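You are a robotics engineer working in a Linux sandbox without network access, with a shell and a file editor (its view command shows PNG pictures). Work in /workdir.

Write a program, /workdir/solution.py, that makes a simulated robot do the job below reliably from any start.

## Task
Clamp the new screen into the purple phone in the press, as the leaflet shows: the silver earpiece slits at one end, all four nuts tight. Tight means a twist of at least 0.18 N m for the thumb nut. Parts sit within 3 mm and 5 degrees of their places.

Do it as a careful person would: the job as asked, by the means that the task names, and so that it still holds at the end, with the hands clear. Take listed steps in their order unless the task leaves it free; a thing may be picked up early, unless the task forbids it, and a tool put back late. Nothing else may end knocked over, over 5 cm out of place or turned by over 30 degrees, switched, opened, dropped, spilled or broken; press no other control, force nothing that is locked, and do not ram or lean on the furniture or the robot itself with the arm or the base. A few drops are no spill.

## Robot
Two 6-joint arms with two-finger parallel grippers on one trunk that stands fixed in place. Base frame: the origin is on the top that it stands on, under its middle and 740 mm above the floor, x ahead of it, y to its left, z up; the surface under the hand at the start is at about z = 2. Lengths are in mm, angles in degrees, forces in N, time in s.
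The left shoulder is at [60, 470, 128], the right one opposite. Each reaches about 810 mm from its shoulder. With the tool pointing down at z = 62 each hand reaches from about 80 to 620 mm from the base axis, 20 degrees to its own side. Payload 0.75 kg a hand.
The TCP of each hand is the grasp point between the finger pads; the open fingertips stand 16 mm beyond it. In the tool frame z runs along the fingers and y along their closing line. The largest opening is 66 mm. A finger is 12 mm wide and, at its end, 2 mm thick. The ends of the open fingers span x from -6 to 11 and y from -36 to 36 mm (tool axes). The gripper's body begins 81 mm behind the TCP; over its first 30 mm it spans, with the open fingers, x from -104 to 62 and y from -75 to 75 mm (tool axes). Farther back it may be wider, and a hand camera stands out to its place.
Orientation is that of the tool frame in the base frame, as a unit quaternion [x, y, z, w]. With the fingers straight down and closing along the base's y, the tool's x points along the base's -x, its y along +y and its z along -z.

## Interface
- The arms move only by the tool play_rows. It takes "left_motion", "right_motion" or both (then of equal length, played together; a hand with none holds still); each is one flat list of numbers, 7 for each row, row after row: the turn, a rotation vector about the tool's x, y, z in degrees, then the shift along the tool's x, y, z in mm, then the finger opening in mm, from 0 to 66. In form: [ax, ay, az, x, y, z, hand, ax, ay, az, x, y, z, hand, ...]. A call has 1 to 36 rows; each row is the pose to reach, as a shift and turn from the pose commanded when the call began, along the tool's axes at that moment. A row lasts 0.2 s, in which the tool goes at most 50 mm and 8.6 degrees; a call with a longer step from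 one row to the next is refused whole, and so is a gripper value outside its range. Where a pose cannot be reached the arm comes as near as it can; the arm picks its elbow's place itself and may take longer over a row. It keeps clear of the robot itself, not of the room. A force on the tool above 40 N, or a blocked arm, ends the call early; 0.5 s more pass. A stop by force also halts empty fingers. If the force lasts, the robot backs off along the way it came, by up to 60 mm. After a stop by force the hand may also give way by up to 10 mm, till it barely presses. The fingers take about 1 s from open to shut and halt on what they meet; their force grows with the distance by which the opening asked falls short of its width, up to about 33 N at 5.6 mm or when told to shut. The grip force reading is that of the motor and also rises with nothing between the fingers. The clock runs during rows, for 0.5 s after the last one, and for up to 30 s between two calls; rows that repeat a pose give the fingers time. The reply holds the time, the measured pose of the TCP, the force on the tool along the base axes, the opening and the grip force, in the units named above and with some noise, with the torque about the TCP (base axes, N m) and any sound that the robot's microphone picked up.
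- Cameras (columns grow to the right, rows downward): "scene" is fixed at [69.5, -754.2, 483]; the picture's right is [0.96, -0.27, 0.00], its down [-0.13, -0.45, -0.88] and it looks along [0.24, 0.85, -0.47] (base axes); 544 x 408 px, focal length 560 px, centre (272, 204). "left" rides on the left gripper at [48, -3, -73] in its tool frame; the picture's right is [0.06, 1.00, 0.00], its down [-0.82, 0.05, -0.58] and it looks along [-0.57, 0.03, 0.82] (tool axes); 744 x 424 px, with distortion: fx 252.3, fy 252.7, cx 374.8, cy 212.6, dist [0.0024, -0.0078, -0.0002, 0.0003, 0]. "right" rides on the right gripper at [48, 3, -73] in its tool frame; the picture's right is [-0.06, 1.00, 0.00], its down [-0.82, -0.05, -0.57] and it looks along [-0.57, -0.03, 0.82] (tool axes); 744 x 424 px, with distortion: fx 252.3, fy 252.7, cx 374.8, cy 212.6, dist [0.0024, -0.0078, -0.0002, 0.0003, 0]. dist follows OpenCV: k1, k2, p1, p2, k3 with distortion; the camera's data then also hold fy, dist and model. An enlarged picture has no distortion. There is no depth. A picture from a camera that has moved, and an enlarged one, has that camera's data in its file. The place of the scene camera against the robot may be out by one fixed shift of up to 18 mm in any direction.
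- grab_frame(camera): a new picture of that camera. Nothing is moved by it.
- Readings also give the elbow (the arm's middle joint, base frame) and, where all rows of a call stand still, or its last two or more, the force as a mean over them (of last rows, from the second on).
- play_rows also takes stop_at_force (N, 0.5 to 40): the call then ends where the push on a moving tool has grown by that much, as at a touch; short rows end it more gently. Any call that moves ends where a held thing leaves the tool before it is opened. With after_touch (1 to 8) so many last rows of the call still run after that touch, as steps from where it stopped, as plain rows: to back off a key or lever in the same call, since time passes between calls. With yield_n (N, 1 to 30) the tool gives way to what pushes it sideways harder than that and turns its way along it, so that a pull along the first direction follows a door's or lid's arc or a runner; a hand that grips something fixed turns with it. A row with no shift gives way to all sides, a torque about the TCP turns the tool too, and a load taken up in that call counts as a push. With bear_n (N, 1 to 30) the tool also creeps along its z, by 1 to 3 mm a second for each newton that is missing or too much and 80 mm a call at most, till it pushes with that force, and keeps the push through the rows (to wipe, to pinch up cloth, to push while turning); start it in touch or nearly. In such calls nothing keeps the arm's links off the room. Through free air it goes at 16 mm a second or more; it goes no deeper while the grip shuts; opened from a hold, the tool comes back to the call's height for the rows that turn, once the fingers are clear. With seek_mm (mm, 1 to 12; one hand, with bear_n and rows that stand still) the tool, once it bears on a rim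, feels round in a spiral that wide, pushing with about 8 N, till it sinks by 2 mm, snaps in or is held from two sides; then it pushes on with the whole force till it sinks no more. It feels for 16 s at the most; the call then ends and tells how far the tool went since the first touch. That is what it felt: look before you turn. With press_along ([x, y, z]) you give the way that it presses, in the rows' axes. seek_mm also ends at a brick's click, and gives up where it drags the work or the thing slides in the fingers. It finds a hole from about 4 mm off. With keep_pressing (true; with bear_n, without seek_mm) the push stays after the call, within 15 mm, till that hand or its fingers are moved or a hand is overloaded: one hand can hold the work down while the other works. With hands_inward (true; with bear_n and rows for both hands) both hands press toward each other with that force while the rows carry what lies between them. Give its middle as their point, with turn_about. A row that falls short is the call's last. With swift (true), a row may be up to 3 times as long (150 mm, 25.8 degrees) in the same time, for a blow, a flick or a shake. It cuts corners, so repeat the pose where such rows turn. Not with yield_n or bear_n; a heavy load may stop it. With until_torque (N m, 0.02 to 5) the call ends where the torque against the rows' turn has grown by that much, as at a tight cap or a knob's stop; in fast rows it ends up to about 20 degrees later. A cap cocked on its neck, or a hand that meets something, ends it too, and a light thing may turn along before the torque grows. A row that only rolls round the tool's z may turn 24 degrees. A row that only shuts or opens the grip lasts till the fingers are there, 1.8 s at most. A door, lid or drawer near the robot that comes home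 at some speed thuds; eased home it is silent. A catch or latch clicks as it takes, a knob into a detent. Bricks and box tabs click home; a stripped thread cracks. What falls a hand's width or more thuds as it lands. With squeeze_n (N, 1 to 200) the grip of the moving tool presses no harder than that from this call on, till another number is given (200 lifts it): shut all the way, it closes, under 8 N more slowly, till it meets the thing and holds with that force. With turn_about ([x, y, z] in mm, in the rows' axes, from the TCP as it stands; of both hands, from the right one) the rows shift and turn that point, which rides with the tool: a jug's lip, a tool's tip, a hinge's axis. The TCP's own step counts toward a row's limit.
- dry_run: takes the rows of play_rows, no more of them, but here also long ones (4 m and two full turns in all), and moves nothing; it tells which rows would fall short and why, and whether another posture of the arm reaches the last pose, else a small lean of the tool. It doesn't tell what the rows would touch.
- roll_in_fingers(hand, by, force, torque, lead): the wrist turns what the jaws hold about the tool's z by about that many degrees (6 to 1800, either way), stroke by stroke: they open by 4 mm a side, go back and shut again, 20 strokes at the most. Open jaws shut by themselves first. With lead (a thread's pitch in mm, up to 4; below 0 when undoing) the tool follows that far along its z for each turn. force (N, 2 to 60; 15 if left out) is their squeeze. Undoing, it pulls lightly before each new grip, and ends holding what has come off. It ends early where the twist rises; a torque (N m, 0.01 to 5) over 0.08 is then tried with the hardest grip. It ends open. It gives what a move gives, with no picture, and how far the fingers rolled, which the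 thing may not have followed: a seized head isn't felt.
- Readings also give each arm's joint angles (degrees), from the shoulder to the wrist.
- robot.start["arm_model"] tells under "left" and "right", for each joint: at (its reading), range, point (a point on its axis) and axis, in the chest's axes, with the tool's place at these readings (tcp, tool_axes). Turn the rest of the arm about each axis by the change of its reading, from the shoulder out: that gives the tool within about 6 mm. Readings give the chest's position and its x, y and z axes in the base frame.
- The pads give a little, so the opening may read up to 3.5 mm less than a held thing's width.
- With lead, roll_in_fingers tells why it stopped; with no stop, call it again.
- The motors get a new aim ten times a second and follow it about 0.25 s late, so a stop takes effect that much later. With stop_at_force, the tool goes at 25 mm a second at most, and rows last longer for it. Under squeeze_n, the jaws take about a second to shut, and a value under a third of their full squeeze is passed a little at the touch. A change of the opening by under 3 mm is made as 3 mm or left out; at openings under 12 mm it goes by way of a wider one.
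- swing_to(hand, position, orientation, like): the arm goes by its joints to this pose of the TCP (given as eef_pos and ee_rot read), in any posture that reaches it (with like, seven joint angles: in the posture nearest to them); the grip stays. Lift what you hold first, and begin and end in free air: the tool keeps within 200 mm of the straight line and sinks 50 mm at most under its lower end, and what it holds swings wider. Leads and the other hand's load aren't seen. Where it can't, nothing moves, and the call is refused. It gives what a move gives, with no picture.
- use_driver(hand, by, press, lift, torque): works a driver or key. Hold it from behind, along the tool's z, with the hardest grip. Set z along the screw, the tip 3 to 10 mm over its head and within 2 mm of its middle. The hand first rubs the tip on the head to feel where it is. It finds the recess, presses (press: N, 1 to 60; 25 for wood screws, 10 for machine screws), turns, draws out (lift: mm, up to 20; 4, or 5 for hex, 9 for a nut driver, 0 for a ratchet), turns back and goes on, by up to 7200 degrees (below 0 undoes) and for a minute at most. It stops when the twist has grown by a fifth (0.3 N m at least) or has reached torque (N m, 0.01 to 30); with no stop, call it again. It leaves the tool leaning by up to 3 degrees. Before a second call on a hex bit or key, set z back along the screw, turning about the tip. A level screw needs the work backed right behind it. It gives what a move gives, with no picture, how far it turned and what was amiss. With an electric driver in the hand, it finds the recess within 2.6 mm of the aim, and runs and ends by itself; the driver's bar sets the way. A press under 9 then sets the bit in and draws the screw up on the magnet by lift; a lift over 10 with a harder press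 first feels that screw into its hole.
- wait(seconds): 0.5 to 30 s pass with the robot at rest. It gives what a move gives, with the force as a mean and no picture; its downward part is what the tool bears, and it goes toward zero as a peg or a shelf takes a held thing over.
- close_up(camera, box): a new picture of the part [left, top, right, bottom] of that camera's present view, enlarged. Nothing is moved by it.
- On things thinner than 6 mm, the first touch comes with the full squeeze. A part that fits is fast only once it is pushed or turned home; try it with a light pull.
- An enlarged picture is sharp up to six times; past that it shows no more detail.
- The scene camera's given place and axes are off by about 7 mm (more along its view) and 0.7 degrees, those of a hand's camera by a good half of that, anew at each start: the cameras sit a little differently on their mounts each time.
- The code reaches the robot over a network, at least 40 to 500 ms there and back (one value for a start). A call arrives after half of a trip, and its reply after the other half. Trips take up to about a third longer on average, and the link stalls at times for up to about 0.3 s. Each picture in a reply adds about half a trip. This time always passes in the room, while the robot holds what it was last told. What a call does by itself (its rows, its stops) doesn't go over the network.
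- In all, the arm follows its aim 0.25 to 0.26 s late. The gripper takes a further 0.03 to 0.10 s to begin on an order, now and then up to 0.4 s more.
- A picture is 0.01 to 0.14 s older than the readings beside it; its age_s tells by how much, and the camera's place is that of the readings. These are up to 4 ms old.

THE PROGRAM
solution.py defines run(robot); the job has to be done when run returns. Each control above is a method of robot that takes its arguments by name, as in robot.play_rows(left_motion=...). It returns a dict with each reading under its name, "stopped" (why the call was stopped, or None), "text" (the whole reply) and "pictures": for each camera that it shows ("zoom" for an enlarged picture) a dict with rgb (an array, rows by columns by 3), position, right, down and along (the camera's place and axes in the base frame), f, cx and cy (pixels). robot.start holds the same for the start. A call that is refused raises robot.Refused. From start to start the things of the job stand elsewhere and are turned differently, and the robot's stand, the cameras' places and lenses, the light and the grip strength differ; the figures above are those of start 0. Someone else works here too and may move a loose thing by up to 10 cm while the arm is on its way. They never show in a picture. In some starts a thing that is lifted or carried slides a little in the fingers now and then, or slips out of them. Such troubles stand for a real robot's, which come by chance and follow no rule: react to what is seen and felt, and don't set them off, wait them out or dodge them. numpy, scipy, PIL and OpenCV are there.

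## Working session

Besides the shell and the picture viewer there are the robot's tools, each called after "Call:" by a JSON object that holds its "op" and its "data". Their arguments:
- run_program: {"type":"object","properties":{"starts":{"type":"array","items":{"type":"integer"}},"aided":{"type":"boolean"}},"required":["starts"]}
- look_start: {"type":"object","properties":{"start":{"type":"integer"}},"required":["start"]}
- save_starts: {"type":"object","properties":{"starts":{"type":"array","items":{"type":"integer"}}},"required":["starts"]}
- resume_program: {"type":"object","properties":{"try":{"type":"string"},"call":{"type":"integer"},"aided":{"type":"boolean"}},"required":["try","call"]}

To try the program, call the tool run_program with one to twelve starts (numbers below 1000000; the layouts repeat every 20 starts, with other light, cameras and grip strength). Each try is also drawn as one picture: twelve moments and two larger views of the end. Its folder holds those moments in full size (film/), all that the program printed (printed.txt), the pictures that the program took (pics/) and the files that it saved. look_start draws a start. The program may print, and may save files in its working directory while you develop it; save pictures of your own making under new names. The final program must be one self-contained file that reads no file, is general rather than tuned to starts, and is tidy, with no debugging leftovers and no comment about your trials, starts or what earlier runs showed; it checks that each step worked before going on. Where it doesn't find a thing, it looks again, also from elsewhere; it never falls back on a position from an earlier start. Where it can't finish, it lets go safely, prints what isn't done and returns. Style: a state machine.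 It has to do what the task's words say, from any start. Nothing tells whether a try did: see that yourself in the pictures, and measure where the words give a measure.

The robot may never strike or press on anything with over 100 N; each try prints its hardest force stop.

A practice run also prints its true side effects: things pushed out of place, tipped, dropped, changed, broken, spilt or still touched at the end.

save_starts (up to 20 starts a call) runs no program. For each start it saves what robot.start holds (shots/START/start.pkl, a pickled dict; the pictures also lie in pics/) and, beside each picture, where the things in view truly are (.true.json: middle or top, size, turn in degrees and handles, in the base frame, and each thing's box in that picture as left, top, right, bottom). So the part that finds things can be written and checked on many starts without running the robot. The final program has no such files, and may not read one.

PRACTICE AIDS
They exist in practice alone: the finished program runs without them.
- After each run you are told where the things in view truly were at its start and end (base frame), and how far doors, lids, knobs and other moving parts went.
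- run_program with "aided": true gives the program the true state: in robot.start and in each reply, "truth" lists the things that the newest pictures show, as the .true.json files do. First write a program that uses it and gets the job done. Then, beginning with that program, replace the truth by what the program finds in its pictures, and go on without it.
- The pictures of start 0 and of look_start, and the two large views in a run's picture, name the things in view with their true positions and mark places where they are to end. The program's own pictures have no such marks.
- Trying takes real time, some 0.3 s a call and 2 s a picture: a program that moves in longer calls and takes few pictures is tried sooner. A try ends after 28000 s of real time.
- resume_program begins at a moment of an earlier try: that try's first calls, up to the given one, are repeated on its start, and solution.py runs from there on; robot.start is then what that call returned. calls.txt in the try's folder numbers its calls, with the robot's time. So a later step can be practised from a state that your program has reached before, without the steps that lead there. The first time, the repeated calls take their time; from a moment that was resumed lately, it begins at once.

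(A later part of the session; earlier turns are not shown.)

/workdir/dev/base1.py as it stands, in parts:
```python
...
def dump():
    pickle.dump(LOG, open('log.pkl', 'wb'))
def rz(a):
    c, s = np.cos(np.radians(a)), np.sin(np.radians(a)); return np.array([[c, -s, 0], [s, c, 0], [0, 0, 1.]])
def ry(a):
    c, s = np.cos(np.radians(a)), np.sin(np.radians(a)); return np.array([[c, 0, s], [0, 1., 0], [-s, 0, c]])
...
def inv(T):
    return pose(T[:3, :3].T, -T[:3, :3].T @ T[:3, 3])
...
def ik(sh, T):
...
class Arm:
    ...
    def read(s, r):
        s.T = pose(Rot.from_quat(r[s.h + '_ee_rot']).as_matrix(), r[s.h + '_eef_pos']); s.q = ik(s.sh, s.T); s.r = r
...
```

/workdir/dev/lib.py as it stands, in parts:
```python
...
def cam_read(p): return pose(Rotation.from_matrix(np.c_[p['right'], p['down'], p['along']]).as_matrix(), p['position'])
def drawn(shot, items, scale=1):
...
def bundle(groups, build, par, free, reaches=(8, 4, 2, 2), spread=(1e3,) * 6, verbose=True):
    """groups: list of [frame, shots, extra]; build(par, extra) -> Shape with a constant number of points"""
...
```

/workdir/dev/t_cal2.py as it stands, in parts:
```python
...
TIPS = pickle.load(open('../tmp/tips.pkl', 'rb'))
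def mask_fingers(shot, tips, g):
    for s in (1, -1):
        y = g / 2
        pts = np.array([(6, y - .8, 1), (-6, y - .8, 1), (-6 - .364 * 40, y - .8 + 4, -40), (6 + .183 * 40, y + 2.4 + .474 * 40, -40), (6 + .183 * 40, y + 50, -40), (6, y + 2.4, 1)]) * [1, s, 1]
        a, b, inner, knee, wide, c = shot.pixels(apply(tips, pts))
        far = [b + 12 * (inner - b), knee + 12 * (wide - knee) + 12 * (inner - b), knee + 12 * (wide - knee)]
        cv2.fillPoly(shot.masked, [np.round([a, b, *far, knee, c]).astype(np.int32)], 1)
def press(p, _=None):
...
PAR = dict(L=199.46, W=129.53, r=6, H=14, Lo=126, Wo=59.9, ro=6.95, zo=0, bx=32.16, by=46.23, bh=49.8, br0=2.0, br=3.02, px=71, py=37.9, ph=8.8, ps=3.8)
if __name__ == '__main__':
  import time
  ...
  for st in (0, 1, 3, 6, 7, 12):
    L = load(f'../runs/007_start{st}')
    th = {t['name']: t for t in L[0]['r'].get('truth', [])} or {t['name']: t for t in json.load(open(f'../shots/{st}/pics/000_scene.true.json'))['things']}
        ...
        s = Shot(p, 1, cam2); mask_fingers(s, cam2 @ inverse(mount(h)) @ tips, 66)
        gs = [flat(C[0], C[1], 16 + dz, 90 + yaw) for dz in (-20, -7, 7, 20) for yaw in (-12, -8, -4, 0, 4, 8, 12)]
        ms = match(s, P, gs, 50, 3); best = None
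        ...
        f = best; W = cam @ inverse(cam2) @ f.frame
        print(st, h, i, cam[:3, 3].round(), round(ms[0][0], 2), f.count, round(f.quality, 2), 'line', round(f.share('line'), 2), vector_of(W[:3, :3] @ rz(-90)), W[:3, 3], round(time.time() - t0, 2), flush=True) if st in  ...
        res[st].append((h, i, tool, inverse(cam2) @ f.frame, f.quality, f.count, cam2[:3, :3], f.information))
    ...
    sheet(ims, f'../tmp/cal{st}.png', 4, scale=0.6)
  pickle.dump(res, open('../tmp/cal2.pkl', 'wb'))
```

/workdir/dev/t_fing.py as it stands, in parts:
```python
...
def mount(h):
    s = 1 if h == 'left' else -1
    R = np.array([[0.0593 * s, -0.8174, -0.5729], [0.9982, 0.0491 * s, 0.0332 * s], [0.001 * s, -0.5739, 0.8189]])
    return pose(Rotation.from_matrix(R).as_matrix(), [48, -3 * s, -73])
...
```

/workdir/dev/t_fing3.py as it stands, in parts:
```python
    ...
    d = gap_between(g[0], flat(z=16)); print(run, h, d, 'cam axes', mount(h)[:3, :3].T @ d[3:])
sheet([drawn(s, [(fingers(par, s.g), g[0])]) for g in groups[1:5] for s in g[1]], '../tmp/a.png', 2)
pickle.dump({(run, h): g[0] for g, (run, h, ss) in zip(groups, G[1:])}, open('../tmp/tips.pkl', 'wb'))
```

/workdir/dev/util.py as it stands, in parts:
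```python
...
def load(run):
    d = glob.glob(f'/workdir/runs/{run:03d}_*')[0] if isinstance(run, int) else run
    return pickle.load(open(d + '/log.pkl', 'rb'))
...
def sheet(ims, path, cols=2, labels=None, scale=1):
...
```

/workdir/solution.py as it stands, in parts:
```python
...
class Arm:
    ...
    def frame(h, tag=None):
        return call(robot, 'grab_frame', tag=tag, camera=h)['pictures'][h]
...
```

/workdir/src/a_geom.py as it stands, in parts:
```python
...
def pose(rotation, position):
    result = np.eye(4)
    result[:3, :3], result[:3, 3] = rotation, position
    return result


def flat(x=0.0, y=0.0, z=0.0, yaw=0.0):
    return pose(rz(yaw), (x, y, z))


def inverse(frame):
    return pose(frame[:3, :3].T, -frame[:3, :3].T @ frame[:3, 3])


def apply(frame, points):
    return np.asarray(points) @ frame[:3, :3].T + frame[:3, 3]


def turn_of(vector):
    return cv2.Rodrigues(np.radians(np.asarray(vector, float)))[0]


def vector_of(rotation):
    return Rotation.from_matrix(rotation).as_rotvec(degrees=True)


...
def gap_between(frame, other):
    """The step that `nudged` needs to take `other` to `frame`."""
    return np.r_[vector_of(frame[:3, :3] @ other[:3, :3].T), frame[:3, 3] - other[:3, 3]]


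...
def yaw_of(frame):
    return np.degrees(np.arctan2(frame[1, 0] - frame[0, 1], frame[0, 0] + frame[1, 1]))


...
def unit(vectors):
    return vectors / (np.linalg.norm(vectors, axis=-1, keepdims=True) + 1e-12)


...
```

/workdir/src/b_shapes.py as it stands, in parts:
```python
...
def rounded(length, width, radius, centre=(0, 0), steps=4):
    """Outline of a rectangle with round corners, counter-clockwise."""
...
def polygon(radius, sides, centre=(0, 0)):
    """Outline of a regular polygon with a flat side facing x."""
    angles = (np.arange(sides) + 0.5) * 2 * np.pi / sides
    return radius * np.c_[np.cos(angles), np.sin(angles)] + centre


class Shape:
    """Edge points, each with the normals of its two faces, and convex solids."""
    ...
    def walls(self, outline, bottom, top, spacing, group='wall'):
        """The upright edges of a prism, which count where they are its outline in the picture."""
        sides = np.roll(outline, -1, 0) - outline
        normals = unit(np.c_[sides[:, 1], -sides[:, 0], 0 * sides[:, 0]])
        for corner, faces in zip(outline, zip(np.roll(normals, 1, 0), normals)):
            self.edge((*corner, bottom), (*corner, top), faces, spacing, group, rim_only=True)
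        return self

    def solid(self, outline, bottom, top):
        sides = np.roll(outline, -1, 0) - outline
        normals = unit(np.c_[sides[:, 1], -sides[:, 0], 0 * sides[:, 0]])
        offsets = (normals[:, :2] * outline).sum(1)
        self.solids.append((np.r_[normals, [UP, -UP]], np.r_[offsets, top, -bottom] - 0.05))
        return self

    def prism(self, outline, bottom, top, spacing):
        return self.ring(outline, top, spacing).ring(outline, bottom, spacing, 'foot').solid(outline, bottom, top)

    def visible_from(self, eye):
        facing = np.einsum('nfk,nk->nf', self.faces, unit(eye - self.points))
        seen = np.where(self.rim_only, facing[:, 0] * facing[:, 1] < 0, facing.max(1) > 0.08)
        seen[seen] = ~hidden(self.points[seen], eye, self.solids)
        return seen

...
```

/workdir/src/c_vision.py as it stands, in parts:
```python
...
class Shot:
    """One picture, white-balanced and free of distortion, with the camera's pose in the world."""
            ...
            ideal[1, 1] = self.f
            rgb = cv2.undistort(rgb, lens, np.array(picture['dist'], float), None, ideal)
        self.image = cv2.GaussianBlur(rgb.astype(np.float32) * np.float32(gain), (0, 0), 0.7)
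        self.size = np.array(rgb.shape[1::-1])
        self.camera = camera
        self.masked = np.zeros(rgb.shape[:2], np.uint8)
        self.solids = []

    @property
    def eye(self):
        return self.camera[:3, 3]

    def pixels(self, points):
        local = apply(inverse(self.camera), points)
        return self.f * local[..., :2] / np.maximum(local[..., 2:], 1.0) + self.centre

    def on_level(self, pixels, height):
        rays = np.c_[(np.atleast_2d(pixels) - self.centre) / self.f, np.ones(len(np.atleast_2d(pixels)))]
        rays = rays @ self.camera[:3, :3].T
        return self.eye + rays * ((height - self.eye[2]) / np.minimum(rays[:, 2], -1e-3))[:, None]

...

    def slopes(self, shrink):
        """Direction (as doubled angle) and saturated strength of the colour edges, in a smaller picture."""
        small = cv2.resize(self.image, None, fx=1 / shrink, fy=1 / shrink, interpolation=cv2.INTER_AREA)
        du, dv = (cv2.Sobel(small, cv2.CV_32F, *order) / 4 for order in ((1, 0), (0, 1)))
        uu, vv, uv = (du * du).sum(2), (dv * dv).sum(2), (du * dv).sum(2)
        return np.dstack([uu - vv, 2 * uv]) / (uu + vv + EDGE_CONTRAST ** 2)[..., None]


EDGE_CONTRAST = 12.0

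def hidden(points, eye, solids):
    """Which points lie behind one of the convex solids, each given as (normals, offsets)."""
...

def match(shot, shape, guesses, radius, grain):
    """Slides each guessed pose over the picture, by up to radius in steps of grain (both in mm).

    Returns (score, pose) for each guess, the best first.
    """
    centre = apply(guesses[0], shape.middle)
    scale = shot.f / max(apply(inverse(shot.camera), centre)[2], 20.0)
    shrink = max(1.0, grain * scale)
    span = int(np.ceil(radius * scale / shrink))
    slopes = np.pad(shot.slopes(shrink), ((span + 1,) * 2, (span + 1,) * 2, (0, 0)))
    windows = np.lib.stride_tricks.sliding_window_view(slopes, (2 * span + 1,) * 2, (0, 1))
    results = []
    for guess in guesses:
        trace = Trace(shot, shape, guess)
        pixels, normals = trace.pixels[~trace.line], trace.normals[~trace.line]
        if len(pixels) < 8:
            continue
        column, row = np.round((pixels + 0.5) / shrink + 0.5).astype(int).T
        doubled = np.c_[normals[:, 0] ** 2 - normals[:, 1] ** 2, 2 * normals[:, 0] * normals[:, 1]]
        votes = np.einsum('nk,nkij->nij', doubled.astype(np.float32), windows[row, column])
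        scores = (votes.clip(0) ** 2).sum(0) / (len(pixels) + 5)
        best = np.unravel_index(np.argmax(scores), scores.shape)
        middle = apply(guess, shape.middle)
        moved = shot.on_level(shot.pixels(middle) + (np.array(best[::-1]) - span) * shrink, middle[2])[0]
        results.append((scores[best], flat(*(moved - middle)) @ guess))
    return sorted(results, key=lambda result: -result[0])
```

View /workdir/tmp/cal3.png

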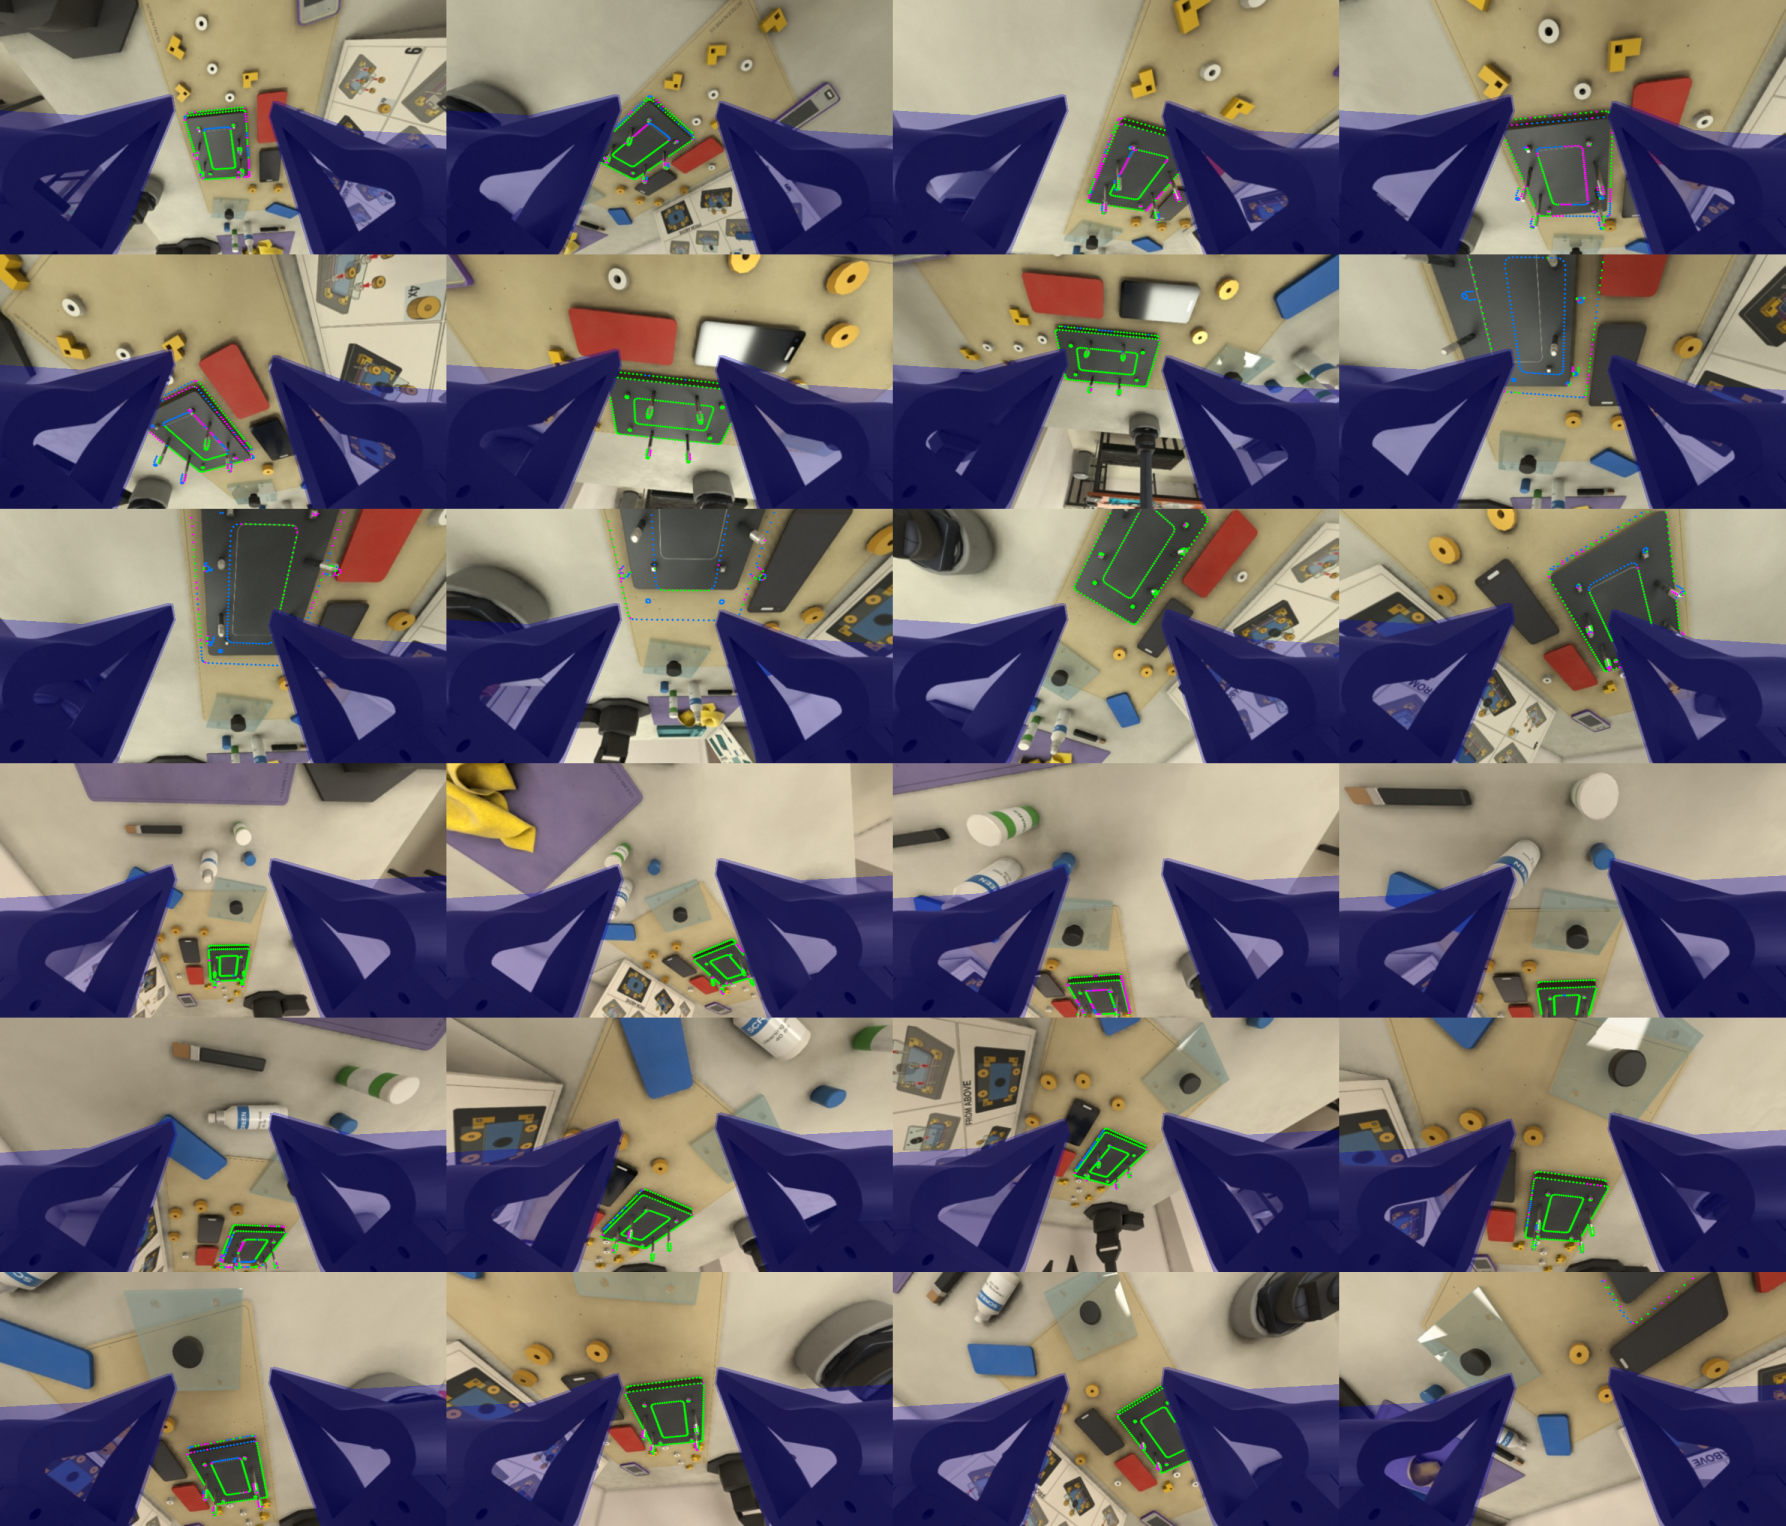

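```bash
cd /workdir/src; python3 - <<'EOF'
s=open('c_vision.py').read()
a=s.index("    def slopes(self, shrink):"); b=s.index("EDGE_CONTRAST = 12.0")
s=s[:a]+'''    def from_above(self, middle, half, grain):
        """The level of `middle` seen from straight above, half cells of grain mm to each side of it.

        Returns the picture and which of its cells are known; columns follow x and rows follow y.
        """
        cells = (np.arange(2 * half + 1) - half) * grain
        x, y = np.meshgrid(middle[0] + cells, middle[1] + cells)
        points = np.dstack([x, y, np.full_like(x, middle[2])])
        pixels = self.pixels(points).astype(np.float32).clip(-1e3, 1e4)
        span = grain * self.f / max(apply(inverse(self.camera), middle)[2], 50.0)
        source = cv2.GaussianBlur(self.image, (0, 0), 0.4 * span) if span > 1.5 else self.image
        view = cv2.remap(source, pixels[..., 0], pixels[..., 1], cv2.INTER_LINEAR, borderMode=cv2.BORDER_REPLICATE)
        unknown = cv2.remap(self.masked, pixels[..., 0], pixels[..., 1], cv2.INTER_NEAREST, borderValue=1)
        return view, (unknown == 0) & (apply(inverse(self.camera), points)[..., 2] > 1)


'''+s[b:]
a=s.index("def match(")
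s=s[:a]+'''def match(shot, shape, guesses, radius, grain):
    """Slides each guessed pose level, by up to radius in steps of grain, to where its edges show best.

    Returns (score, pose) for each guess, the best first.
    """
    middle = apply(guesses[0], shape.middle)
    span = int(np.ceil(radius / grain))
    half = int(1.3 * shape.radius / grain) + span + 4
    view, known = shot.from_above(middle, half, grain)
    known = cv2.erode(known.astype(np.uint8), np.ones((3, 3), np.uint8))
    du, dv = (cv2.Sobel(view, cv2.CV_32F, *order) / 4 for order in ((1, 0), (0, 1)))
    uu, vv, uv = (du * du).sum(2), (dv * dv).sum(2), (du * dv).sum(2)
    slopes = np.dstack([uu - vv, 2 * uv]) * (known / (uu + vv + EDGE_CONTRAST ** 2))[..., None]
    slopes, known = (np.lib.stride_tricks.sliding_window_view(a, (2 * span + 1,) * 2, (0, 1)) for a in (slopes, known))

    def on_level(points):
        sight = points - shot.eye
        return (shot.eye + sight * ((middle[2] - shot.eye[2]) / sight[:, 2:]))[:, :2]

    results = []
    for guess in guesses:
        keep = shape.visible_from(apply(inverse(guess), shot.eye)) & ~shape.line
        keep[keep] = ~hidden(apply(guess, shape.points[keep]), shot.eye, shot.solids)
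        spots = on_level(apply(guess, shape.points[keep]))
        along = unit(on_level(apply(guess, shape.points[keep] + 0.05 * shape.tangents[keep])) - spots)
        column, row = (np.round((spots - middle[:2]) / grain).astype(int) + half - span).clip(0, 2 * (half - span)).T
        doubled = np.c_[along[:, 1] ** 2 - along[:, 0] ** 2, -2 * along[:, 0] * along[:, 1]].astype(np.float32)
        votes = np.einsum('nk,nkij->nij', doubled, slopes[row, column]).clip(0)
        scores = (votes ** 2).sum(0) / (0.7 * known[row, column].sum(0) + 0.3 * len(row) + 1)
        best = np.unravel_index(np.argmax(scores), scores.shape)
        stretch = (apply(guess, shape.middle)[2] - shot.eye[2]) / (middle[2] - shot.eye[2])
        results.append((scores[best], flat(*((np.array(best[::-1]) - span) * grain * stretch)) @ guess))
    return sorted(results, key=lambda result: -result[0])


'''
open('c_vision.py','w').write(s)
s=open('b_shapes.py').read()
s=s.replace('''    def visible_from(self, eye):''','''    @property
    def radius(self):
        return np.linalg.norm(self.points - self.middle, axis=1).max()

    def visible_from(self, eye):''')
open('b_shapes.py','w').write(s)
EOF
cd ../dev; sed -i 's/if st in (0, 3) or f.quality < .75 else None/if f.quality < .75 else None/; s/for dz in (-20, -7, 7, 20)/for dz in (0, -24, -12, 12, 24)/; s/ms\[:4\]/ms[:8]/' t_cal2.py; python3 t_cal2.py
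```

```text
0 right 52 [ 120. -339.  273.] 0.33 142 0.58 line 0.46 [7.98 0.34 6.14] [225.19  35.25  18.54] 0.16
0 right 55 [ 142. -330.  184.] 0.44 148 0.46 line 0.45 [ 4.92 -1.35  7.12] [221.97  37.47  17.85] 0.17
0 right 58 [ 268. -318.  168.] 0.47 204 0.71 line 0.76 [0.72 0.46 6.39] [219.19  28.89  12.04] 0.16
0 right 70 [ 320. -144.  191.] 0.45 201 0.66 line 0.73 [-0.81 -0.28  5.25] [239.63  15.9   18.3 ] 0.16
1 left 37 [253.  47. 197.] 0.39 65 0.7 line 0.73 [-3.77  0.63  0.44] [197.16  26.57  18.9 ] 0.15
1 right 58 [ 276. -318.  169.] 0.46 195 0.61 line 0.55 [ 3.29 -4.82 -1.  ] [194.57  26.08  10.37] 0.17
1 right 61 [ 414. -324.  196.] 0.45 246 0.7 line 0.87 [-1.19 -2.73  1.57] [192.88  22.36  -4.77] 0.18
1 right 70 [ 334. -135.  189.] 0.53 198 0.58 line 0.8 [ 0.82 -2.32  0.39] [198.2   29.27   1.33] 0.19
1 right 73 [ 203. -178.  194.] 0.46 213 0.66 line 0.78 [ 2.84 -3.32  1.85] [198.19  36.11  11.86] 0.17
1 right 82 [248. -41. 207.] 0.4 73 0.54 line 0.71 [ 3.5  -3.36  1.61] [206.88  16.78  23.03] 0.15
3 left 10 [133. 327. 183.] 0.54 184 0.6 line 0.76 [-1.88  0.74  2.21] [249.42 130.22  15.46] 0.18
3 left 19 [436. 148. 194.] 0.46 213 0.72 line 0.79 [-1.46 -0.1   1.73] [249.11 125.9   27.06] 0.17
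3 right 82 [263.  -6. 208.] 0.24 26 0.62 line 0.0 [ 2.68 -2.8   0.32] [278.09 132.37  15.3 ] 0.14
6 left 10 [136. 328. 185.] 0.52 125 0.41 line 0.4 [-1.59 -1.72  0.2 ] [245.51  94.82  12.93] 0.16
6 left 19 [434. 162. 194.] 0.45 216 0.7 line 0.8 [ 0.16 -0.79  0.72] [249.31  82.75  14.39] 0.16
6 right 55 [ 144. -328.  183.] 0.44 183 0.6 line 0.51 [5.33 3.08 2.2 ] [231.47  82.71  25.25] 0.16
6 right 61 [ 406. -329.  196.] 0.42 219 0.74 line 0.93 [1.87 1.82 0.96] [233.39  81.29  34.41] 0.16
7 left 37 [274.  79. 210.] 0.38 44 0.71 line 0.5 [-4.43 -0.72  3.58] [195.61 110.17   4.68] 0.14
7 right 49 [ 286. -377.  299.] 0.41 173 0.54 line 0.47 [-1.48 -1.    2.42] [204.32  99.94   3.05] 0.16
7 right 55 [ 150. -329.  185.] 0.44 160 0.66 line 0.67 [ 4.45 -1.73  5.15] [186.73 145.51  15.27] 0.15
7 right 58 [ 274. -321.  169.] 0.46 132 0.57 line 0.49 [ 1.83 -4.32  0.58] [189.87 116.     8.58] 0.15
7 right 61 [ 408. -327.  196.] 0.42 193 0.56 line 0.7 [ 1.37 -4.46 -2.42] [199.88 104.44   0.93] 0.16
7 right 64 [ 422. -176.  194.] 0.45 248 0.71 line 0.87 [-1.75 -2.94  1.79] [195.7  122.94  -5.76] 0.17
7 right 70 [ 321. -142.  188.] 0.48 163 0.48 line 0.33 [-1.01 -3.15  2.19] [204.64 110.5   11.04] 0.16
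7 right 82 [256. -17. 207.] 0.16 19 0.61 line 0.0 [ 3.72 -0.66  3.26] [231.71 112.21   4.68] 0.14
12 left 28 [202. 176. 196.] 0.52 180 0.58 line 0.66 [-3.34  0.51  1.04] [199.85  23.89  28.46] 0.15
12 left 37 [252.  49. 209.] 0.39 60 0.65 line 0.71 [-2.12 -1.2   1.34] [199.87  33.06  41.76] 0.14
12 right 55 [ 149. -328.  185.] 0.44 179 0.55 line 0.5 [4.47 0.16 4.77] [190.62  32.01  19.63] 0.16
12 right 58 [ 275. -321.  169.] 0.47 206 0.7 line 0.59 [-1.97 -0.61  3.8 ] [193.72  12.52  14.98] 0.15
12 right 70 [ 333. -133.  190.] 0.5 243 0.7 line 0.93 [-0.19 -0.57  1.57] [198.78  23.79  11.76] 0.16
12 right 73 [ 202. -176.  196.] 0.48 219 0.68 line 0.8 [ 1.4  -1.08  2.88] [199.73  27.48  17.19] 0.15
12 right 82 [252. -40. 208.] 0.39 57 0.47 line 0.0 [ 5.24 -2.77  3.06] [204.57  18.94  16.11] 0.14
```

```bash
cd /workdir/dev; cat > t_cal3.py <<'EOF'
from t_cal2 import *
res = pickle.load(open('../tmp/cal2.pkl', 'rb'))
SH = {'left': np.array([60, 470, 128.]), 'right': np.array([60, -470, 128.])}
def chain(q):
    A = rz(q[0]) @ ry(q[1]); B = A @ ry(q[2]); C = B @ rz(q[3]); D = C @ ry(q[4]); R = D @ rz(q[5])
    el = A @ [59.5, 0, 300]; wr = el + 300 * B[:, 2]
    return A, B, C, D, R, el, wr
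def torques(q):
    A, B, C, D, R, el, wr = chain(q)
    ms = [(0.79, A @ [12, 0, 206]), (0.32, el + 106 * B[:, 2]), (0.41, el + 250 * B[:, 2]), (0.115, wr + 47 * R[:, 2]), (0.6, wr + R @ [0, 0, 110])]
    def tq(p, ax, k): return sum(m * np.cross(c - p, [0, 0, -9.81e-3]) @ ax for m, c in ms[k:])
    return np.array([0, tq(0 * el, A[:, 1], 0), tq(el, A[:, 1], 1), tq(wr, B[:, 2], 3), tq(wr, C[:, 1], 3), 0])
NAMES = 'a0 a1 a2 a3 a4 a5 b1 b2 b3 b4 mx my mz tx ty tz bx by sx sy sz l1 l2 k0 k1 k2 k3 k4 k5'.split()
def model(h, q, x):
    t = torques(q); d = x[:6] + np.r_[0, x[6:10], 0] * t + x[23:29] * (q - [0, 20, 90, 0, 70, 0]) / 100
    A, B, C, D, R, el, wr = chain(q + d)
    T = pose(R, el * (1 + x[21] / 300) + (300 + x[22]) * B[:, 2] + 199.75 * R[:, 2])
    return pose(turn_of([x[16], x[17], 0]), SH[h] + x[18:21]) @ T @ pose(turn_of(x[10:13]), x[13:16])
def camera(st, h, q, x): return model(h, q, x) @ flat(3, 0, 16) @ inverse(pose(np.eye(3), TIPS[(f'007_start{st}', h)][:3, 3])) @ mount(h)
def solve(st, obs, sig, x0=None):
    n = len(sig); act = np.where(sig > 0)[0]
    def unpack(v):
        xs = {}
        for k, h in enumerate(('left', 'right')):
            x = np.zeros(n); x[act] = v[3 + k * len(act):3 + (k + 1) * len(act)]; xs[h] = x
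        return xs, flat(v[0], v[1], 16, v[2])
    def f(v, split=False):
        xs, P = unpack(v); out = []
        for o in obs:
            X = camera(st, o['h'], o['q'], xs[o['h']]) @ o['X']
            g = gap_between(X, P); Rm = X[:3, :3].T
            out.append(o['L'] @ np.r_[Rm @ g[:3], Rm @ g[3:]])
        if split: return np.array(out)
        return np.r_[np.concatenate(out), v[3:] / np.tile(sig[act], 2)]
    v = np.r_[220, 60, 90, np.zeros(2 * len(act))]
    for it in range(6):
        r = f(v); J = np.array([(f(v + 1e-4 * e) - r) / 1e-4 for e in np.eye(len(v))]).T
        w = np.ones(len(r))
        if it > 1: m = np.linalg.norm(r[:6 * len(obs)].reshape(-1, 6), axis=1); w[:6 * len(obs)] = np.repeat(1 / (1 + (m / 4) ** 2), 6)
        v = v - np.linalg.solve(J.T @ (w[:, None] * J), J.T @ (w * r))
    return (*unpack(v), f(v, True))
def entry(h, i, q, X, Xw, info, qual):
    B = np.kron(np.eye(2), Xw[:3, :3]); I = B.T @ info @ B
    cov = np.linalg.inv(I + 1e-6 * np.eye(6)) + np.diag([.03] * 3 + [.15] * 3) ** 2
    return dict(h=h, i=i, q=q, X=X, L=np.linalg.cholesky(np.linalg.inv(cov)).T, qual=qual)
BASE = np.array([2] * 6 + [.5, .5, .5, .5] + [.4, .4, .4, 1, 1, 1] + [0] * 13)
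if __name__ == '__main__':
    P = press(PAR); allobs = {}
    for st in res:
        L = load(f'../runs/007_start{st}')
        obs = [entry(h, i, ik(SH[h], tool), X, pose(R, [0, 0, 0]) @ X, info, ql) for h, i, tool, X, ql, cnt, R, info in res[st]]
        for rnd in range(2):
            xs, W, r = solve(st, [o for o in obs if o['qual'] > .8], BASE)
            new = []
            for o in obs:
                cam = camera(st, o['h'], o['q'], xs[o['h']]); s = Shot(pic(L[o['i']]), 1, cam)
                mask_fingers(s, cam @ inverse(mount(o['h'])) @ TIPS[(f'007_start{st}', o['h'])], 66)
                f = Fit([s], P, W, (1, 1, 1, 5, 5, 5), reaches=(4, 3, 2))
                new.append(entry(o['h'], o['i'], o['q'], inverse(cam) @ f.frame, f.frame, f.information, f.quality)); new[-1]['gap'] = gap_between(f.frame, W)
            obs = new
        print(st, W[:2, 3], yaw_of(W), 'rms', np.sqrt((r ** 2).mean()).round(2))
        for h in xs: print('  ', h, xs[h][:16])
        if st in (0,):
            for o in obs: print('    ', o['h'], o['q'].round(), round(o['qual'], 2), o['gap'])
        allobs[st] = obs
    pickle.dump(allobs, open('../tmp/cal3.pkl', 'wb'))
EOF
time python3 t_cal3.py
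```

```text
0 [248.22  34.56] 90.9986466872858 rms 1.23
   left [ 0.07  0.74  0.    2.67  2.35  0.07 -0.   -0.06  0.02  0.41 -0.02  0.34  0.    0.86 -0.3   1.35]
   right [ 0.55  0.51 -0.53  1.08 -1.55  4.99 -0.02  0.04 -0.    0.24  0.03  0.02  0.2   0.98  0.45  0.72]
     left [-33. -18. 109.  -0.  90.  64.] 0.9 [ 0.01  0.47  0.14  0.24  0.57 -0.04]
     left [-62. -31. 125.   0.  87.  -9.] 0.83 [-0.05  0.43  0.02  0.89 -0.28 -0.35]
     left [-65. -23. 136.  -0.  68.  16.] 0.78 [-0.11  0.32 -0.11  0.52 -1.    0.14]
     left [-44.  -7. 125.  -0.  64.  53.] 0.95 [-0.16  0.34 -0.09 -0.16 -0.01  0.28]
     left [-29.   8. 100.  -0.  73.  82.] 0.88 [-0.16  0.46 -0.06 -1.09 -0.5  -0.86]
     left [-45.  23.  78.  -0.  80. 105.] 0.86 [-0.16  0.27 -0.11 -0.27 -0.16 -0.08]
     left [-44.  31.  47. -10. 106. 102.] 0.91 [-0.16  0.26 -0.08 -0.28 -0.36 -0.76]
     left [-57.  19.  85.  -0.  77.  69.] 0.91 [-0.07  0.24 -0.03 -0.24 -0.02 -0.01]
     left [-67.   6. 104.  -0.  72.   3.] 0.9 [ 0.09  0.56 -0.02 -0.16 -0.49  0.32]
     left [-65.  10.  97.  -7.  61.  28.] 0.98 [ 0.11  0.54 -0.06 -0.27 -0.31 -0.01]
     left [-66.  26.  56.  -1. 108.  -6.] 0.96 [ 0.03  0.25 -0.07  0.1   0.19  0.17]
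     left [ -61.   29.   67.   -0.   85. -121.] 0.93 [-0.35  0.42  0.02 -0.14 -0.28  0.32]
     right [ 32. -18. 109.   0.  90. -64.] 0.88 [-0.15 -0.17  0.08  0.19 -0.56 -0.01]
     right [ 62. -32. 125.   0.  87.   8.] 0.86 [ 0.15  0.04  0.14  0.99  1.76 -1.27]
     right [ 64. -24. 137.   0.  67. -19.] 0.81 [ 0.14  0.09  0.05  0.58  2.17 -0.66]
     right [ 44.  -7. 124.   0.  64. -52.] 0.85 [ 0.1   0.09  0.08 -0.11 -0.95  0.09]
     right [ 29.   9.  99.   0.  73. -79.] 0.77 [ 0.24  0.33 -0.33 -1.35  1.43 -1.1 ]
     right [ 45.  23.  78.   0.  80. -98.] 0.89 [-0.02  0.03  0.03  0.11 -0.33  0.5 ]
     right [ 44.  29.  49.  10. 104. -94.] 0.86 [ 0.08 -0.08 -0.11 -0.08  0.26 -0.29]
     right [ 57.  19.  85.   0.  77. -60.] 0.93 [-0.02  0.03 -0.05  0.15 -0.3   0.17]
     right [ 67.   6. 104.   0.  72.  -8.] 0.84 [ 0.02  0.25  0.01 -0.03  0.23  0.1 ]
     right [ 65.  10.  97.   7.  61. -28.] 0.92 [-0.09  0.33  0.04  0.1  -0.1   0.03]
     right [ 65.  26.  57.   2. 108.   6.] 0.93 [-0.1   0.22  0.06 -0.3  -0.05  0.34]
     right [ 61.  28.  67.   0.  85. 121.] 0.91 [-0.18  0.21  0.09 -0.14 -0.16 -0.47]
1 [195.91  29.63] 90.02732998782862 rms 1.2
   left [-0.26  0.38 -0.07  0.73  1.45 -0.01 -0.03 -0.01 -0.22  0.21  0.08 -0.3  -0.    1.11 -0.09  0.9 ]
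   right [-1.04 -0.93 -0.58  2.71  1.91  0.18  0.03  0.22 -0.54 -0.49 -0.15  0.04  0.01  1.15 -0.35  1.48]
3 [248.4  130.95] 89.73720187178853 rms 0.84
   left [-0.96  0.34 -0.04  2.23 -0.1   0.95  0.01  0.01  0.52  0.11 -0.07 -0.23  0.04  0.9  -0.53  1.33]
   right [-0.21  0.41 -0.25  0.02  1.38 -0.36 -0.04  0.03 -0.15 -0.49  0.09 -0.47 -0.01  1.48  0.22 -0.57]
6 [251.47  79.06] 90.08871654808004 rms 0.77
   left [ 0.05  0.42 -0.15  0.12 -0.12  0.5  -0.01 -0.05 -0.07  0.14 -0.24 -0.58  0.02  1.22 -0.29  1.24]
   right [ 0.85  0.51  0.03 -2.39 -0.73  2.48 -0.   -0.09 -0.24  0.16 -0.13  0.    0.1   0.77  0.65  1.17]
7 [195.24 130.71] 90.20248183542606 rms 0.77
   left [-0.01  0.37 -0.04  0.93  2.18  3.28 -0.01 -0.06 -0.01  0.2   0.52  0.22  0.13  1.23 -0.01  1.37]
   right [-0.99 -0.91 -0.17  3.68  0.86  0.89  0.05  0.23  0.02 -0.23  0.41 -0.18  0.04  1.96 -0.6   1.18]
12 [197.88  32.66] 90.47765285059663 rms 1.25
   left [ 0.07  0.2   0.23  1.19  1.26  0.53  0.02 -0.01  0.11  0.49 -0.44  0.01  0.02  1.33 -0.78  1.92]
   right [-0.16  0.2  -0.06  1.81 -0.22  1.52 -0.01 -0.05 -0.15  0.2  -0.04 -0.08  0.06  1.34  0.55  1.26]
real	0m29.130s
user	0m29.509s
sys	0m0.376s
```

```bash
cd /workdir/dev; cat > t_cal4.py <<'EOF'
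from t_cal3 import *
allobs = pickle.load(open('../tmp/cal3.pkl', 'rb'))
def sig(**kw):
    s = np.zeros(len(NAMES)); s[:6] = 2; s[13:16] = 1.5; s[10:13] = .4
    for k, v in kw.items(): s[NAMES.index(k)] = v
    return s
for name, s in [('off', sig()), ('off+base', sig(bx=1, by=1)), ('off+base+b', sig(bx=1, by=1, b1=.5, b2=.5, b3=1, b4=1)), ('off+base+shift', sig(bx=1, by=1, sz=3, sx=3, sy=3)), ('off+base+len', sig(bx=1, by=1, l1=2, l2=2)), ('off+base+k', sig(bx=1, by=1, k0=1, k1=1, k2=1, k3=1, k4=1, k5=1))]:
    print(name, [n for n, v in zip(NAMES, s) if v > 0])
    for st in (0, 3, 7, 12):
        xs, W, r = solve(st, [o for o in allobs[st] if o['qual'] > .8], s)
        print(st, W[:2, 3], round(yaw_of(W), 2), 'rms', np.sqrt((r ** 2).mean()).round(2), np.median(np.abs(r)).round(2))
        if name in ('off+base', 'off+base+b'):
            for h in xs: print('  ', h, xs[h][s > 0])
EOF
time python3 t_cal4.py
```

```text
off ['a0', 'a1', 'a2', 'a3', 'a4', 'a5', 'mx', 'my', 'mz', 'tx', 'ty', 'tz']
0 [247.53  34.27] 90.97 rms 1.28 0.84
3 [248.2  130.39] 89.66 rms 0.95 0.51
7 [196.05 131.52] 90.4 rms 0.74 0.5
12 [197.94  32.12] 90.44 rms 1.3 0.76
off+base ['a0', 'a1', 'a2', 'a3', 'a4', 'a5', 'mx', 'my', 'mz', 'tx', 'ty', 'tz', 'bx', 'by']
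0 [247.92  34.64] 90.95 rms 0.86 0.54
   left [ 0.06  0.29  0.05  2.5   2.19  0.15  0.07  0.25  0.01  1.06 -0.17  1.12  0.53 -0.34]
   right [ 0.59  0.56 -0.23  1.13 -1.68  5.05 -0.04  0.2   0.2   0.71  0.45  0.97  0.27 -0.29]
3 [248.5  130.52] 89.64 rms 0.61 0.36
   left [-1.    0.49  0.01  2.14 -0.18  1.01 -0.   -0.23  0.04  1.   -0.36  1.19  0.11 -0.36]
   right [-0.3   0.29  0.01  0.03  1.35 -0.35  0.16 -0.16 -0.01  0.83  0.25  0.37  0.46  0.12]
7 [195.88 131.71] 90.41 rms 0.71 0.44
   left [ 0.19 -0.09 -0.1   0.91  2.17  3.29  0.48  0.2   0.13  1.27 -0.13  1.32  0.26  0.2 ]
   right [-0.71  0.06 -0.03  3.46  1.04  1.01  0.51 -0.5   0.04  3.75 -1.33  1.    0.14 -0.08]
12 [198.34  31.8 ] 90.4 rms 0.92 0.53
   left [ 0.04  0.39  0.22  1.04  1.06  0.59 -0.27 -0.1   0.02  1.47 -0.52  1.28  0.29 -0.59]
   right [-0.24 -0.09 -0.09  1.83 -0.22  1.52 -0.07 -0.12  0.06  1.46  0.6   1.48 -0.14 -0.06]
off+base+b ['a0', 'a1', 'a2', 'a3', 'a4', 'a5', 'b1', 'b2', 'b3', 'b4', 'mx', 'my', 'mz', 'tx', 'ty', 'tz', 'bx', 'by']
0 [249.07  34.82] 90.99 rms 0.7 0.49
   left [ 0.18  0.47  0.27  2.52  2.27  0.19 -0.02 -0.11  0.14  0.23  0.06  0.18  0.01  1.2  -0.1   1.21  0.59 -0.35]
   right [ 0.53  0.97 -0.66  1.07 -1.61  5.   -0.03  0.06 -0.03  0.23 -0.05  0.07  0.2   0.96  0.29  0.91  0.29 -0.36]
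3 [248.76 130.89] 89.7 rms 0.55 0.32
   left [-0.95  0.37  0.01  2.15 -0.1   1.    0.   -0.01  0.6   0.26 -0.02 -0.26  0.04  1.04 -0.41  1.71  0.15 -0.33]
   right [-0.27  0.62 -0.26 -0.02  1.37 -0.36 -0.02  0.03 -0.34 -0.21  0.13 -0.27 -0.01  1.16  0.23 -0.11  0.44  0.06]
7 [194.81 130.82] 90.18 rms 0.65 0.48
   left [-0.04  0.04  0.05  0.9   2.25  3.29 -0.01 -0.09  0.18  0.38  0.47  0.2   0.13  1.24 -0.06  1.62  0.22  0.17]
   right [-0.85 -1.35  0.23  3.54  0.58  0.98  0.09  0.28  0.06 -0.06  0.23 -0.    0.04  1.12 -0.6   0.48  0.18 -0.27]
12 [198.69  31.98] 90.41 rms 0.87 0.49
   left [ 0.09  0.4   0.27  1.05  1.19  0.62  0.   -0.05 -0.07  0.53 -0.29 -0.08  0.02  1.5  -0.52  1.99  0.23 -0.6 ]
   right [-0.27  0.03 -0.05  1.82 -0.12  1.5  -0.01 -0.06 -0.16  0.34 -0.05 -0.13  0.06  1.52  0.6   1.83 -0.12 -0.08]
off+base+shift ['a0', 'a1', 'a2', 'a3', 'a4', 'a5', 'mx', 'my', 'mz', 'tx', 'ty', 'tz', 'bx', 'by', 'sx', 'sy', 'sz']
0 [248.41  34.48] 90.95 rms 0.75 0.5
3 [248.6  130.44] 89.66 rms 0.57 0.29
7 [195.9  133.92] 90.41 rms 0.65 0.42
12 [198.41  31.85] 90.4 rms 0.82 0.45
off+base+len ['a0', 'a1', 'a2', 'a3', 'a4', 'a5', 'mx', 'my', 'mz', 'tx', 'ty', 'tz', 'bx', 'by', 'l1', 'l2']
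0 [248.83  34.67] 90.96 rms 0.77 0.46
3 [248.85 130.66] 89.67 rms 0.58 0.27
7 [195.08 131.  ] 90.22 rms 0.65 0.42
12 [198.2   31.94] 90.4 rms 0.89 0.51
off+base+k ['a0', 'a1', 'a2', 'a3', 'a4', 'a5', 'mx', 'my', 'mz', 'tx', 'ty', 'tz', 'bx', 'by', 'k0', 'k1', 'k2', 'k3', 'k4', 'k5']
0 [248.88  35.02] 91.0 rms 0.7 0.47
3 [248.61 130.94] 89.7 rms 0.53 0.28
7 [195.08 131.04] 90.27 rms 0.64 0.34
12 [198.62  31.91] 90.4 rms 0.87 0.49
real	0m54.196s
user	0m54.070s
sys	0m0.036s
```

```bash
cd /workdir/dev; cat > t_parts.py <<'EOF'
from t_cal3 import *
def sig(**kw):
    s = np.zeros(len(NAMES)); s[:6] = 2; s[13:16] = 1.5; s[10:13] = .4
    for k, v in kw.items(): s[NAMES.index(k)] = v
    return s
if not os.path.exists('../tmp/x0.pkl'):
    allobs = pickle.load(open('../tmp/cal3.pkl', 'rb'))
    pickle.dump(solve(0, [o for o in allobs[0] if o['qual'] > .8], sig(bx=1, by=1, b1=.1, b2=.1, b3=.3, b4=.3))[:2], open('../tmp/x0.pkl', 'wb'))
XS, WP = pickle.load(open('../tmp/x0.pkl', 'rb'))
def shot(L, i, g=66):
    e = L[i]; h = e['kw']['camera']; p = pic(e); q = ik(SH[h], cam_read(p) @ inverse(mount(h))); cam = camera(0, h, q, XS[h])
    s = Shot(p, 1, cam); mask_fingers(s, cam @ inverse(mount(h)) @ TIPS[('007_start0', h)], g); return s
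def stop(p, _=None):
    o, i, e, H = p['o'], p['i'], p['e'], p['H']; sh = Shape((-6, -6, H))
    L = np.array([(o, o), (-e, o), (-e, -i), (-i, -i), (-i, -e), (o, -e)])
    sh.ring(L, H, 1.5).ring(L, 0, 1.5, 'foot').ring(rounded(p['hole'], p['hole'], 0), H, 1.5, 'mark', 'hole')
    sh.solid(rounded(o + e, o + i, 0, ((o - e) / 2, (o - i) / 2)), 0, H).solid(rounded(o + i, o + e, 0, ((o - i) / 2, (o - e) / 2)), 0, H)
    return sh
def ring(p, n):
    sh = Shape((0, 0, p['H'])); o = polygon(p['R'], n)
    return sh.prism(o, 0, p['H'], 1.3).walls(o, 1, p['H'] - 1, 2).ring(polygon(p['r'], 20), p['H'], 2, 'mark', 'hole')
def slab(p, _=None):
    return Shape((0, 0, p['H'])).prism(rounded(p['L'], p['W'], p['r']), 0, p['H'], 4)
def run_fit(name, L, idx, build, par, free, guess, yaws, extra=None, reaches=(6, 4, 2, 2), single=False):
    ss = [shot(L, i) for i in idx]; sh = build(par, extra); groups = []
    for s in ss:
        m = match(s, sh, [flat(*guess, y) for y in yaws], 14, 0.6 if sh.radius < 30 else 1.2)
        f = max((Fit([s], sh, X, (3, 3, 5, 3, 3, 2)) for _, X in m[:3]), key=lambda f: f.quality); groups.append([f.frame, [s], extra])
        print(name, round(m[0][0], 2), round(f.quality, 2), f.frame[:3, 3], vector_of(f.frame[:3, :3] @ rz(-yaw_of(f.frame))), round(yaw_of(f.frame), 1))
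    par = bundle(groups, build, par, free, reaches, spread=(.5, .5, 5, 3, 3, 3))
    for g in groups: print('    ', g[0][:3, 3], vector_of(g[0][:3, :3] @ rz(-yaw_of(g[0]))), round(yaw_of(g[0]), 1))
    return par, groups, [drawn(g[1][0], [(build(par, extra), g[0])]) for g in groups]
if __name__ == '__main__':
    L6, L5 = load(6), load(5); ims = []
    th = {}
    for t in json.load(open('../shots/0/pics/000_scene.true.json'))['things']: print(t['name'], t['centre'], t.get('size'), t.get('turn', t.get('yaw')))
    p, g, im = run_fit('stop', L6, [51, 55, 59], stop, dict(o=7.2, i=7.2, e=19.8, H=11, hole=6.6), ['i', 'e', 'H', 'hole'], (361, 214, 2), range(0, 360, 6)); ims += im[:2]
    p, g, im = run_fit('spacer', L6, [80, 84], ring, dict(R=9, r=3.65, H=10), ['r'], (221, 287, 2), range(0, 18, 3), 20); ims += im[:1]
    p, g, im = run_fit('nut', L6, [96], ring, dict(R=13, r=3.25, H=14), ['r'], (457, 49, 2), range(0, 30, 3), 12); ims += im
    p, g, im = run_fit('red', L6, [88, 92], slab, dict(L=125, W=59, r=7, H=5), ['W', 'r'], (365, 111, 9), range(80, 100, 2)); ims += im[:1]
    p, g, im = run_fit('phone', L6, [67, 71, 75], slab, dict(L=126, W=60, r=7, H=8), ['W', 'r'], (344, 328, 2), range(0, 180, 3)); ims += im[:1]
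    p, g, im = run_fit('screen', L5, [126, 130], slab, dict(L=123, W=57, r=6, H=3), ['W', 'r'], (369, -32, 9), range(80, 100, 2)); ims += im[:1]
    p, g, im = run_fit('blue', L5, [142, 146], slab, dict(L=120, W=56, r=7, H=8), ['W', 'r'], (419, -248, 2), range(0, 180, 3)); ims += im[:1]
    sheet(ims, '../tmp/a.png', 2)
EOF
time python3 t_parts.py
```

```text
corner stop [361.0, 214.0, 8.0] [27.0, 27.0, 11.0] -88.0
corner stop [437.0, 104.0, 8.0] [27.0, 27.0, 11.0] 122.0
corner stop [480.0, 288.0, 7.0] [27.0, 27.0, 11.0] -128.0
corner stop [276.0, 224.0, 8.0] [27.0, 27.0, 11.0] 40.0
base pad [365.0, 111.0, 12.0] [125.0, 59.0, 5.0] -88.0
glued phone body [344.0, 328.0, 6.0] [126.0, 60.0, 8.0] -96.0
new screen [369.0, -32.0, 10.0] [123.0, 57.0, 3.0] -88.0
top pad [419.0, -248.0, 6.0] [120.0, 56.0, 8.0] 160.0
pressure plate [175.0, -229.0, 20.0] [120.0, 116.0, 35.0] -68.0
nylon spacer [444.0, 154.0, 7.0] [18.0, 18.0, 10.0] 106.0
nylon spacer [221.0, 287.0, 7.0] [18.0, 18.0, 10.0] -163.0
nylon spacer [244.0, -113.0, 7.0] [18.0, 18.0, 10.0] -107.0
nylon spacer [321.0, -198.0, 7.0] [18.0, 18.0, 10.0] -167.0
thumb nut [457.0, 49.0, 9.0] [26.0, 26.0, 14.0] -97.0
thumb nut [460.0, -8.0, 9.0] [26.0, 26.0, 14.0] -85.0
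thumb nut [448.0, -65.0, 9.0] [26.0, 26.0, 14.0] -121.0
stop 0.7 0.73 [363.57 215.23   0.26] [-0.22  2.85 -0.  ] -87.1
stop 0.73 0.69 [363.79 215.63   0.72] [ 2.66 -0.28  0.  ] -87.1
stop 0.71 0.71 [363.83 215.07  -0.07] [ 0.45 -1.52  0.  ] -87.4
314 med 0.171 inl 0.95 i=7.295(0.02) e=20.469(0.04) H=11.282(0.06) hole=6.810(0.02)
     [363.94 213.81  -2.81] [-0.16  2.44  0.  ] -87.4
     [365.29 215.09  -2.43] [ 2.4  -0.33 -0.  ] -86.7
     [364.65 215.7   -2.82] [ 0.44 -1.03 -0.  ] -87.2
spacer 0.82 1.0 [214.97 292.04   1.27] [-0.06 -0.04  0.  ] 2.8
spacer 0.83 0.99 [214.68 291.85   0.98] [ 0.22 -0.17 -0.  ] 15.5
164 med 0.113 inl 0.99 r=3.644(0.01)
     [214.97 292.03   1.25] [-0.07 -0.03 -0.  ] 2.5
     [214.67 291.85   0.99] [ 0.21 -0.18  0.  ] 16.1
nut 0.71 0.86 [456.52  57.65   0.93] [-0.  -0.3  0. ] 9.0
99 med 0.062 inl 0.97 r=3.355(0.01)
     [456.53  57.64   0.91] [-0.01 -0.3  -0.  ] 9.0
red 0.76 0.97 [362.61 117.97   6.75] [ 0.14  0.18 -0.  ] 92.7
red 0.74 0.97 [362.92 118.02   6.41] [-0.05  0.51  0.  ] 92.7
181 med 0.07 inl 0.99 W=58.933(0.06) r=6.666(0.09)
     [362.6  117.96   6.73] [0.13 0.04 0.  ] 92.7
     [362.93 118.01   6.48] [0.01 0.46 0.  ] 92.7
phone 0.73 0.96 [338.96 336.81  -1.94] [-0.07  0.13  0.  ] 84.6
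phone 0.73 0.93 [338.28 336.04  -0.92] [ 0.12 -0.7   0.  ] 84.6
phone 0.76 1.0 [338.34 335.83  -1.69] [0.84 0.27 0.  ] 84.6
240 med 0.106 inl 0.99 W=59.960(0.06) r=6.957(0.13)
     [338.97 336.83  -1.87] [-0.04  0.13  0.  ] 84.6
     [338.27 336.03  -0.91] [ 0.14 -0.8  -0.  ] 84.6
     [338.34 335.82  -1.67] [ 0.84  0.28 -0.  ] 84.6
screen 0.89 0.92 [369.56 -25.21   6.58] [-0.06  1.05  0.  ] 93.4
screen 0.88 0.99 [369.37 -24.95   6.05] [0.62 0.52 0.  ] 93.7
218 med 0.112 inl 0.99 W=56.913(0.05) r=5.800(0.10)
     [369.56 -25.21   6.56] [-0.04  0.87 -0.  ] 93.4
     [369.34 -24.94   6.1 ] [0.55 0.37 0.  ] 93.7
blue 0.86 1.0 [ 422.39 -240.54   -0.28] [-0.01  0.04 -0.  ] 160.8
blue 0.88 0.98 [ 422.47 -240.27   -0.29] [-0.12  0.01 -0.  ] 160.8
193 med 0.066 inl 0.99 W=55.868(0.05) r=6.750(0.10)
     [ 422.38 -240.55   -0.12] [0.15 0.13 0.  ] 160.9
     [ 422.48 -240.29   -0.26] [ 0.07 -0.04  0.  ] 160.8
real	0m4.426s
user	0m4.528s
sys	0m0.075s
```

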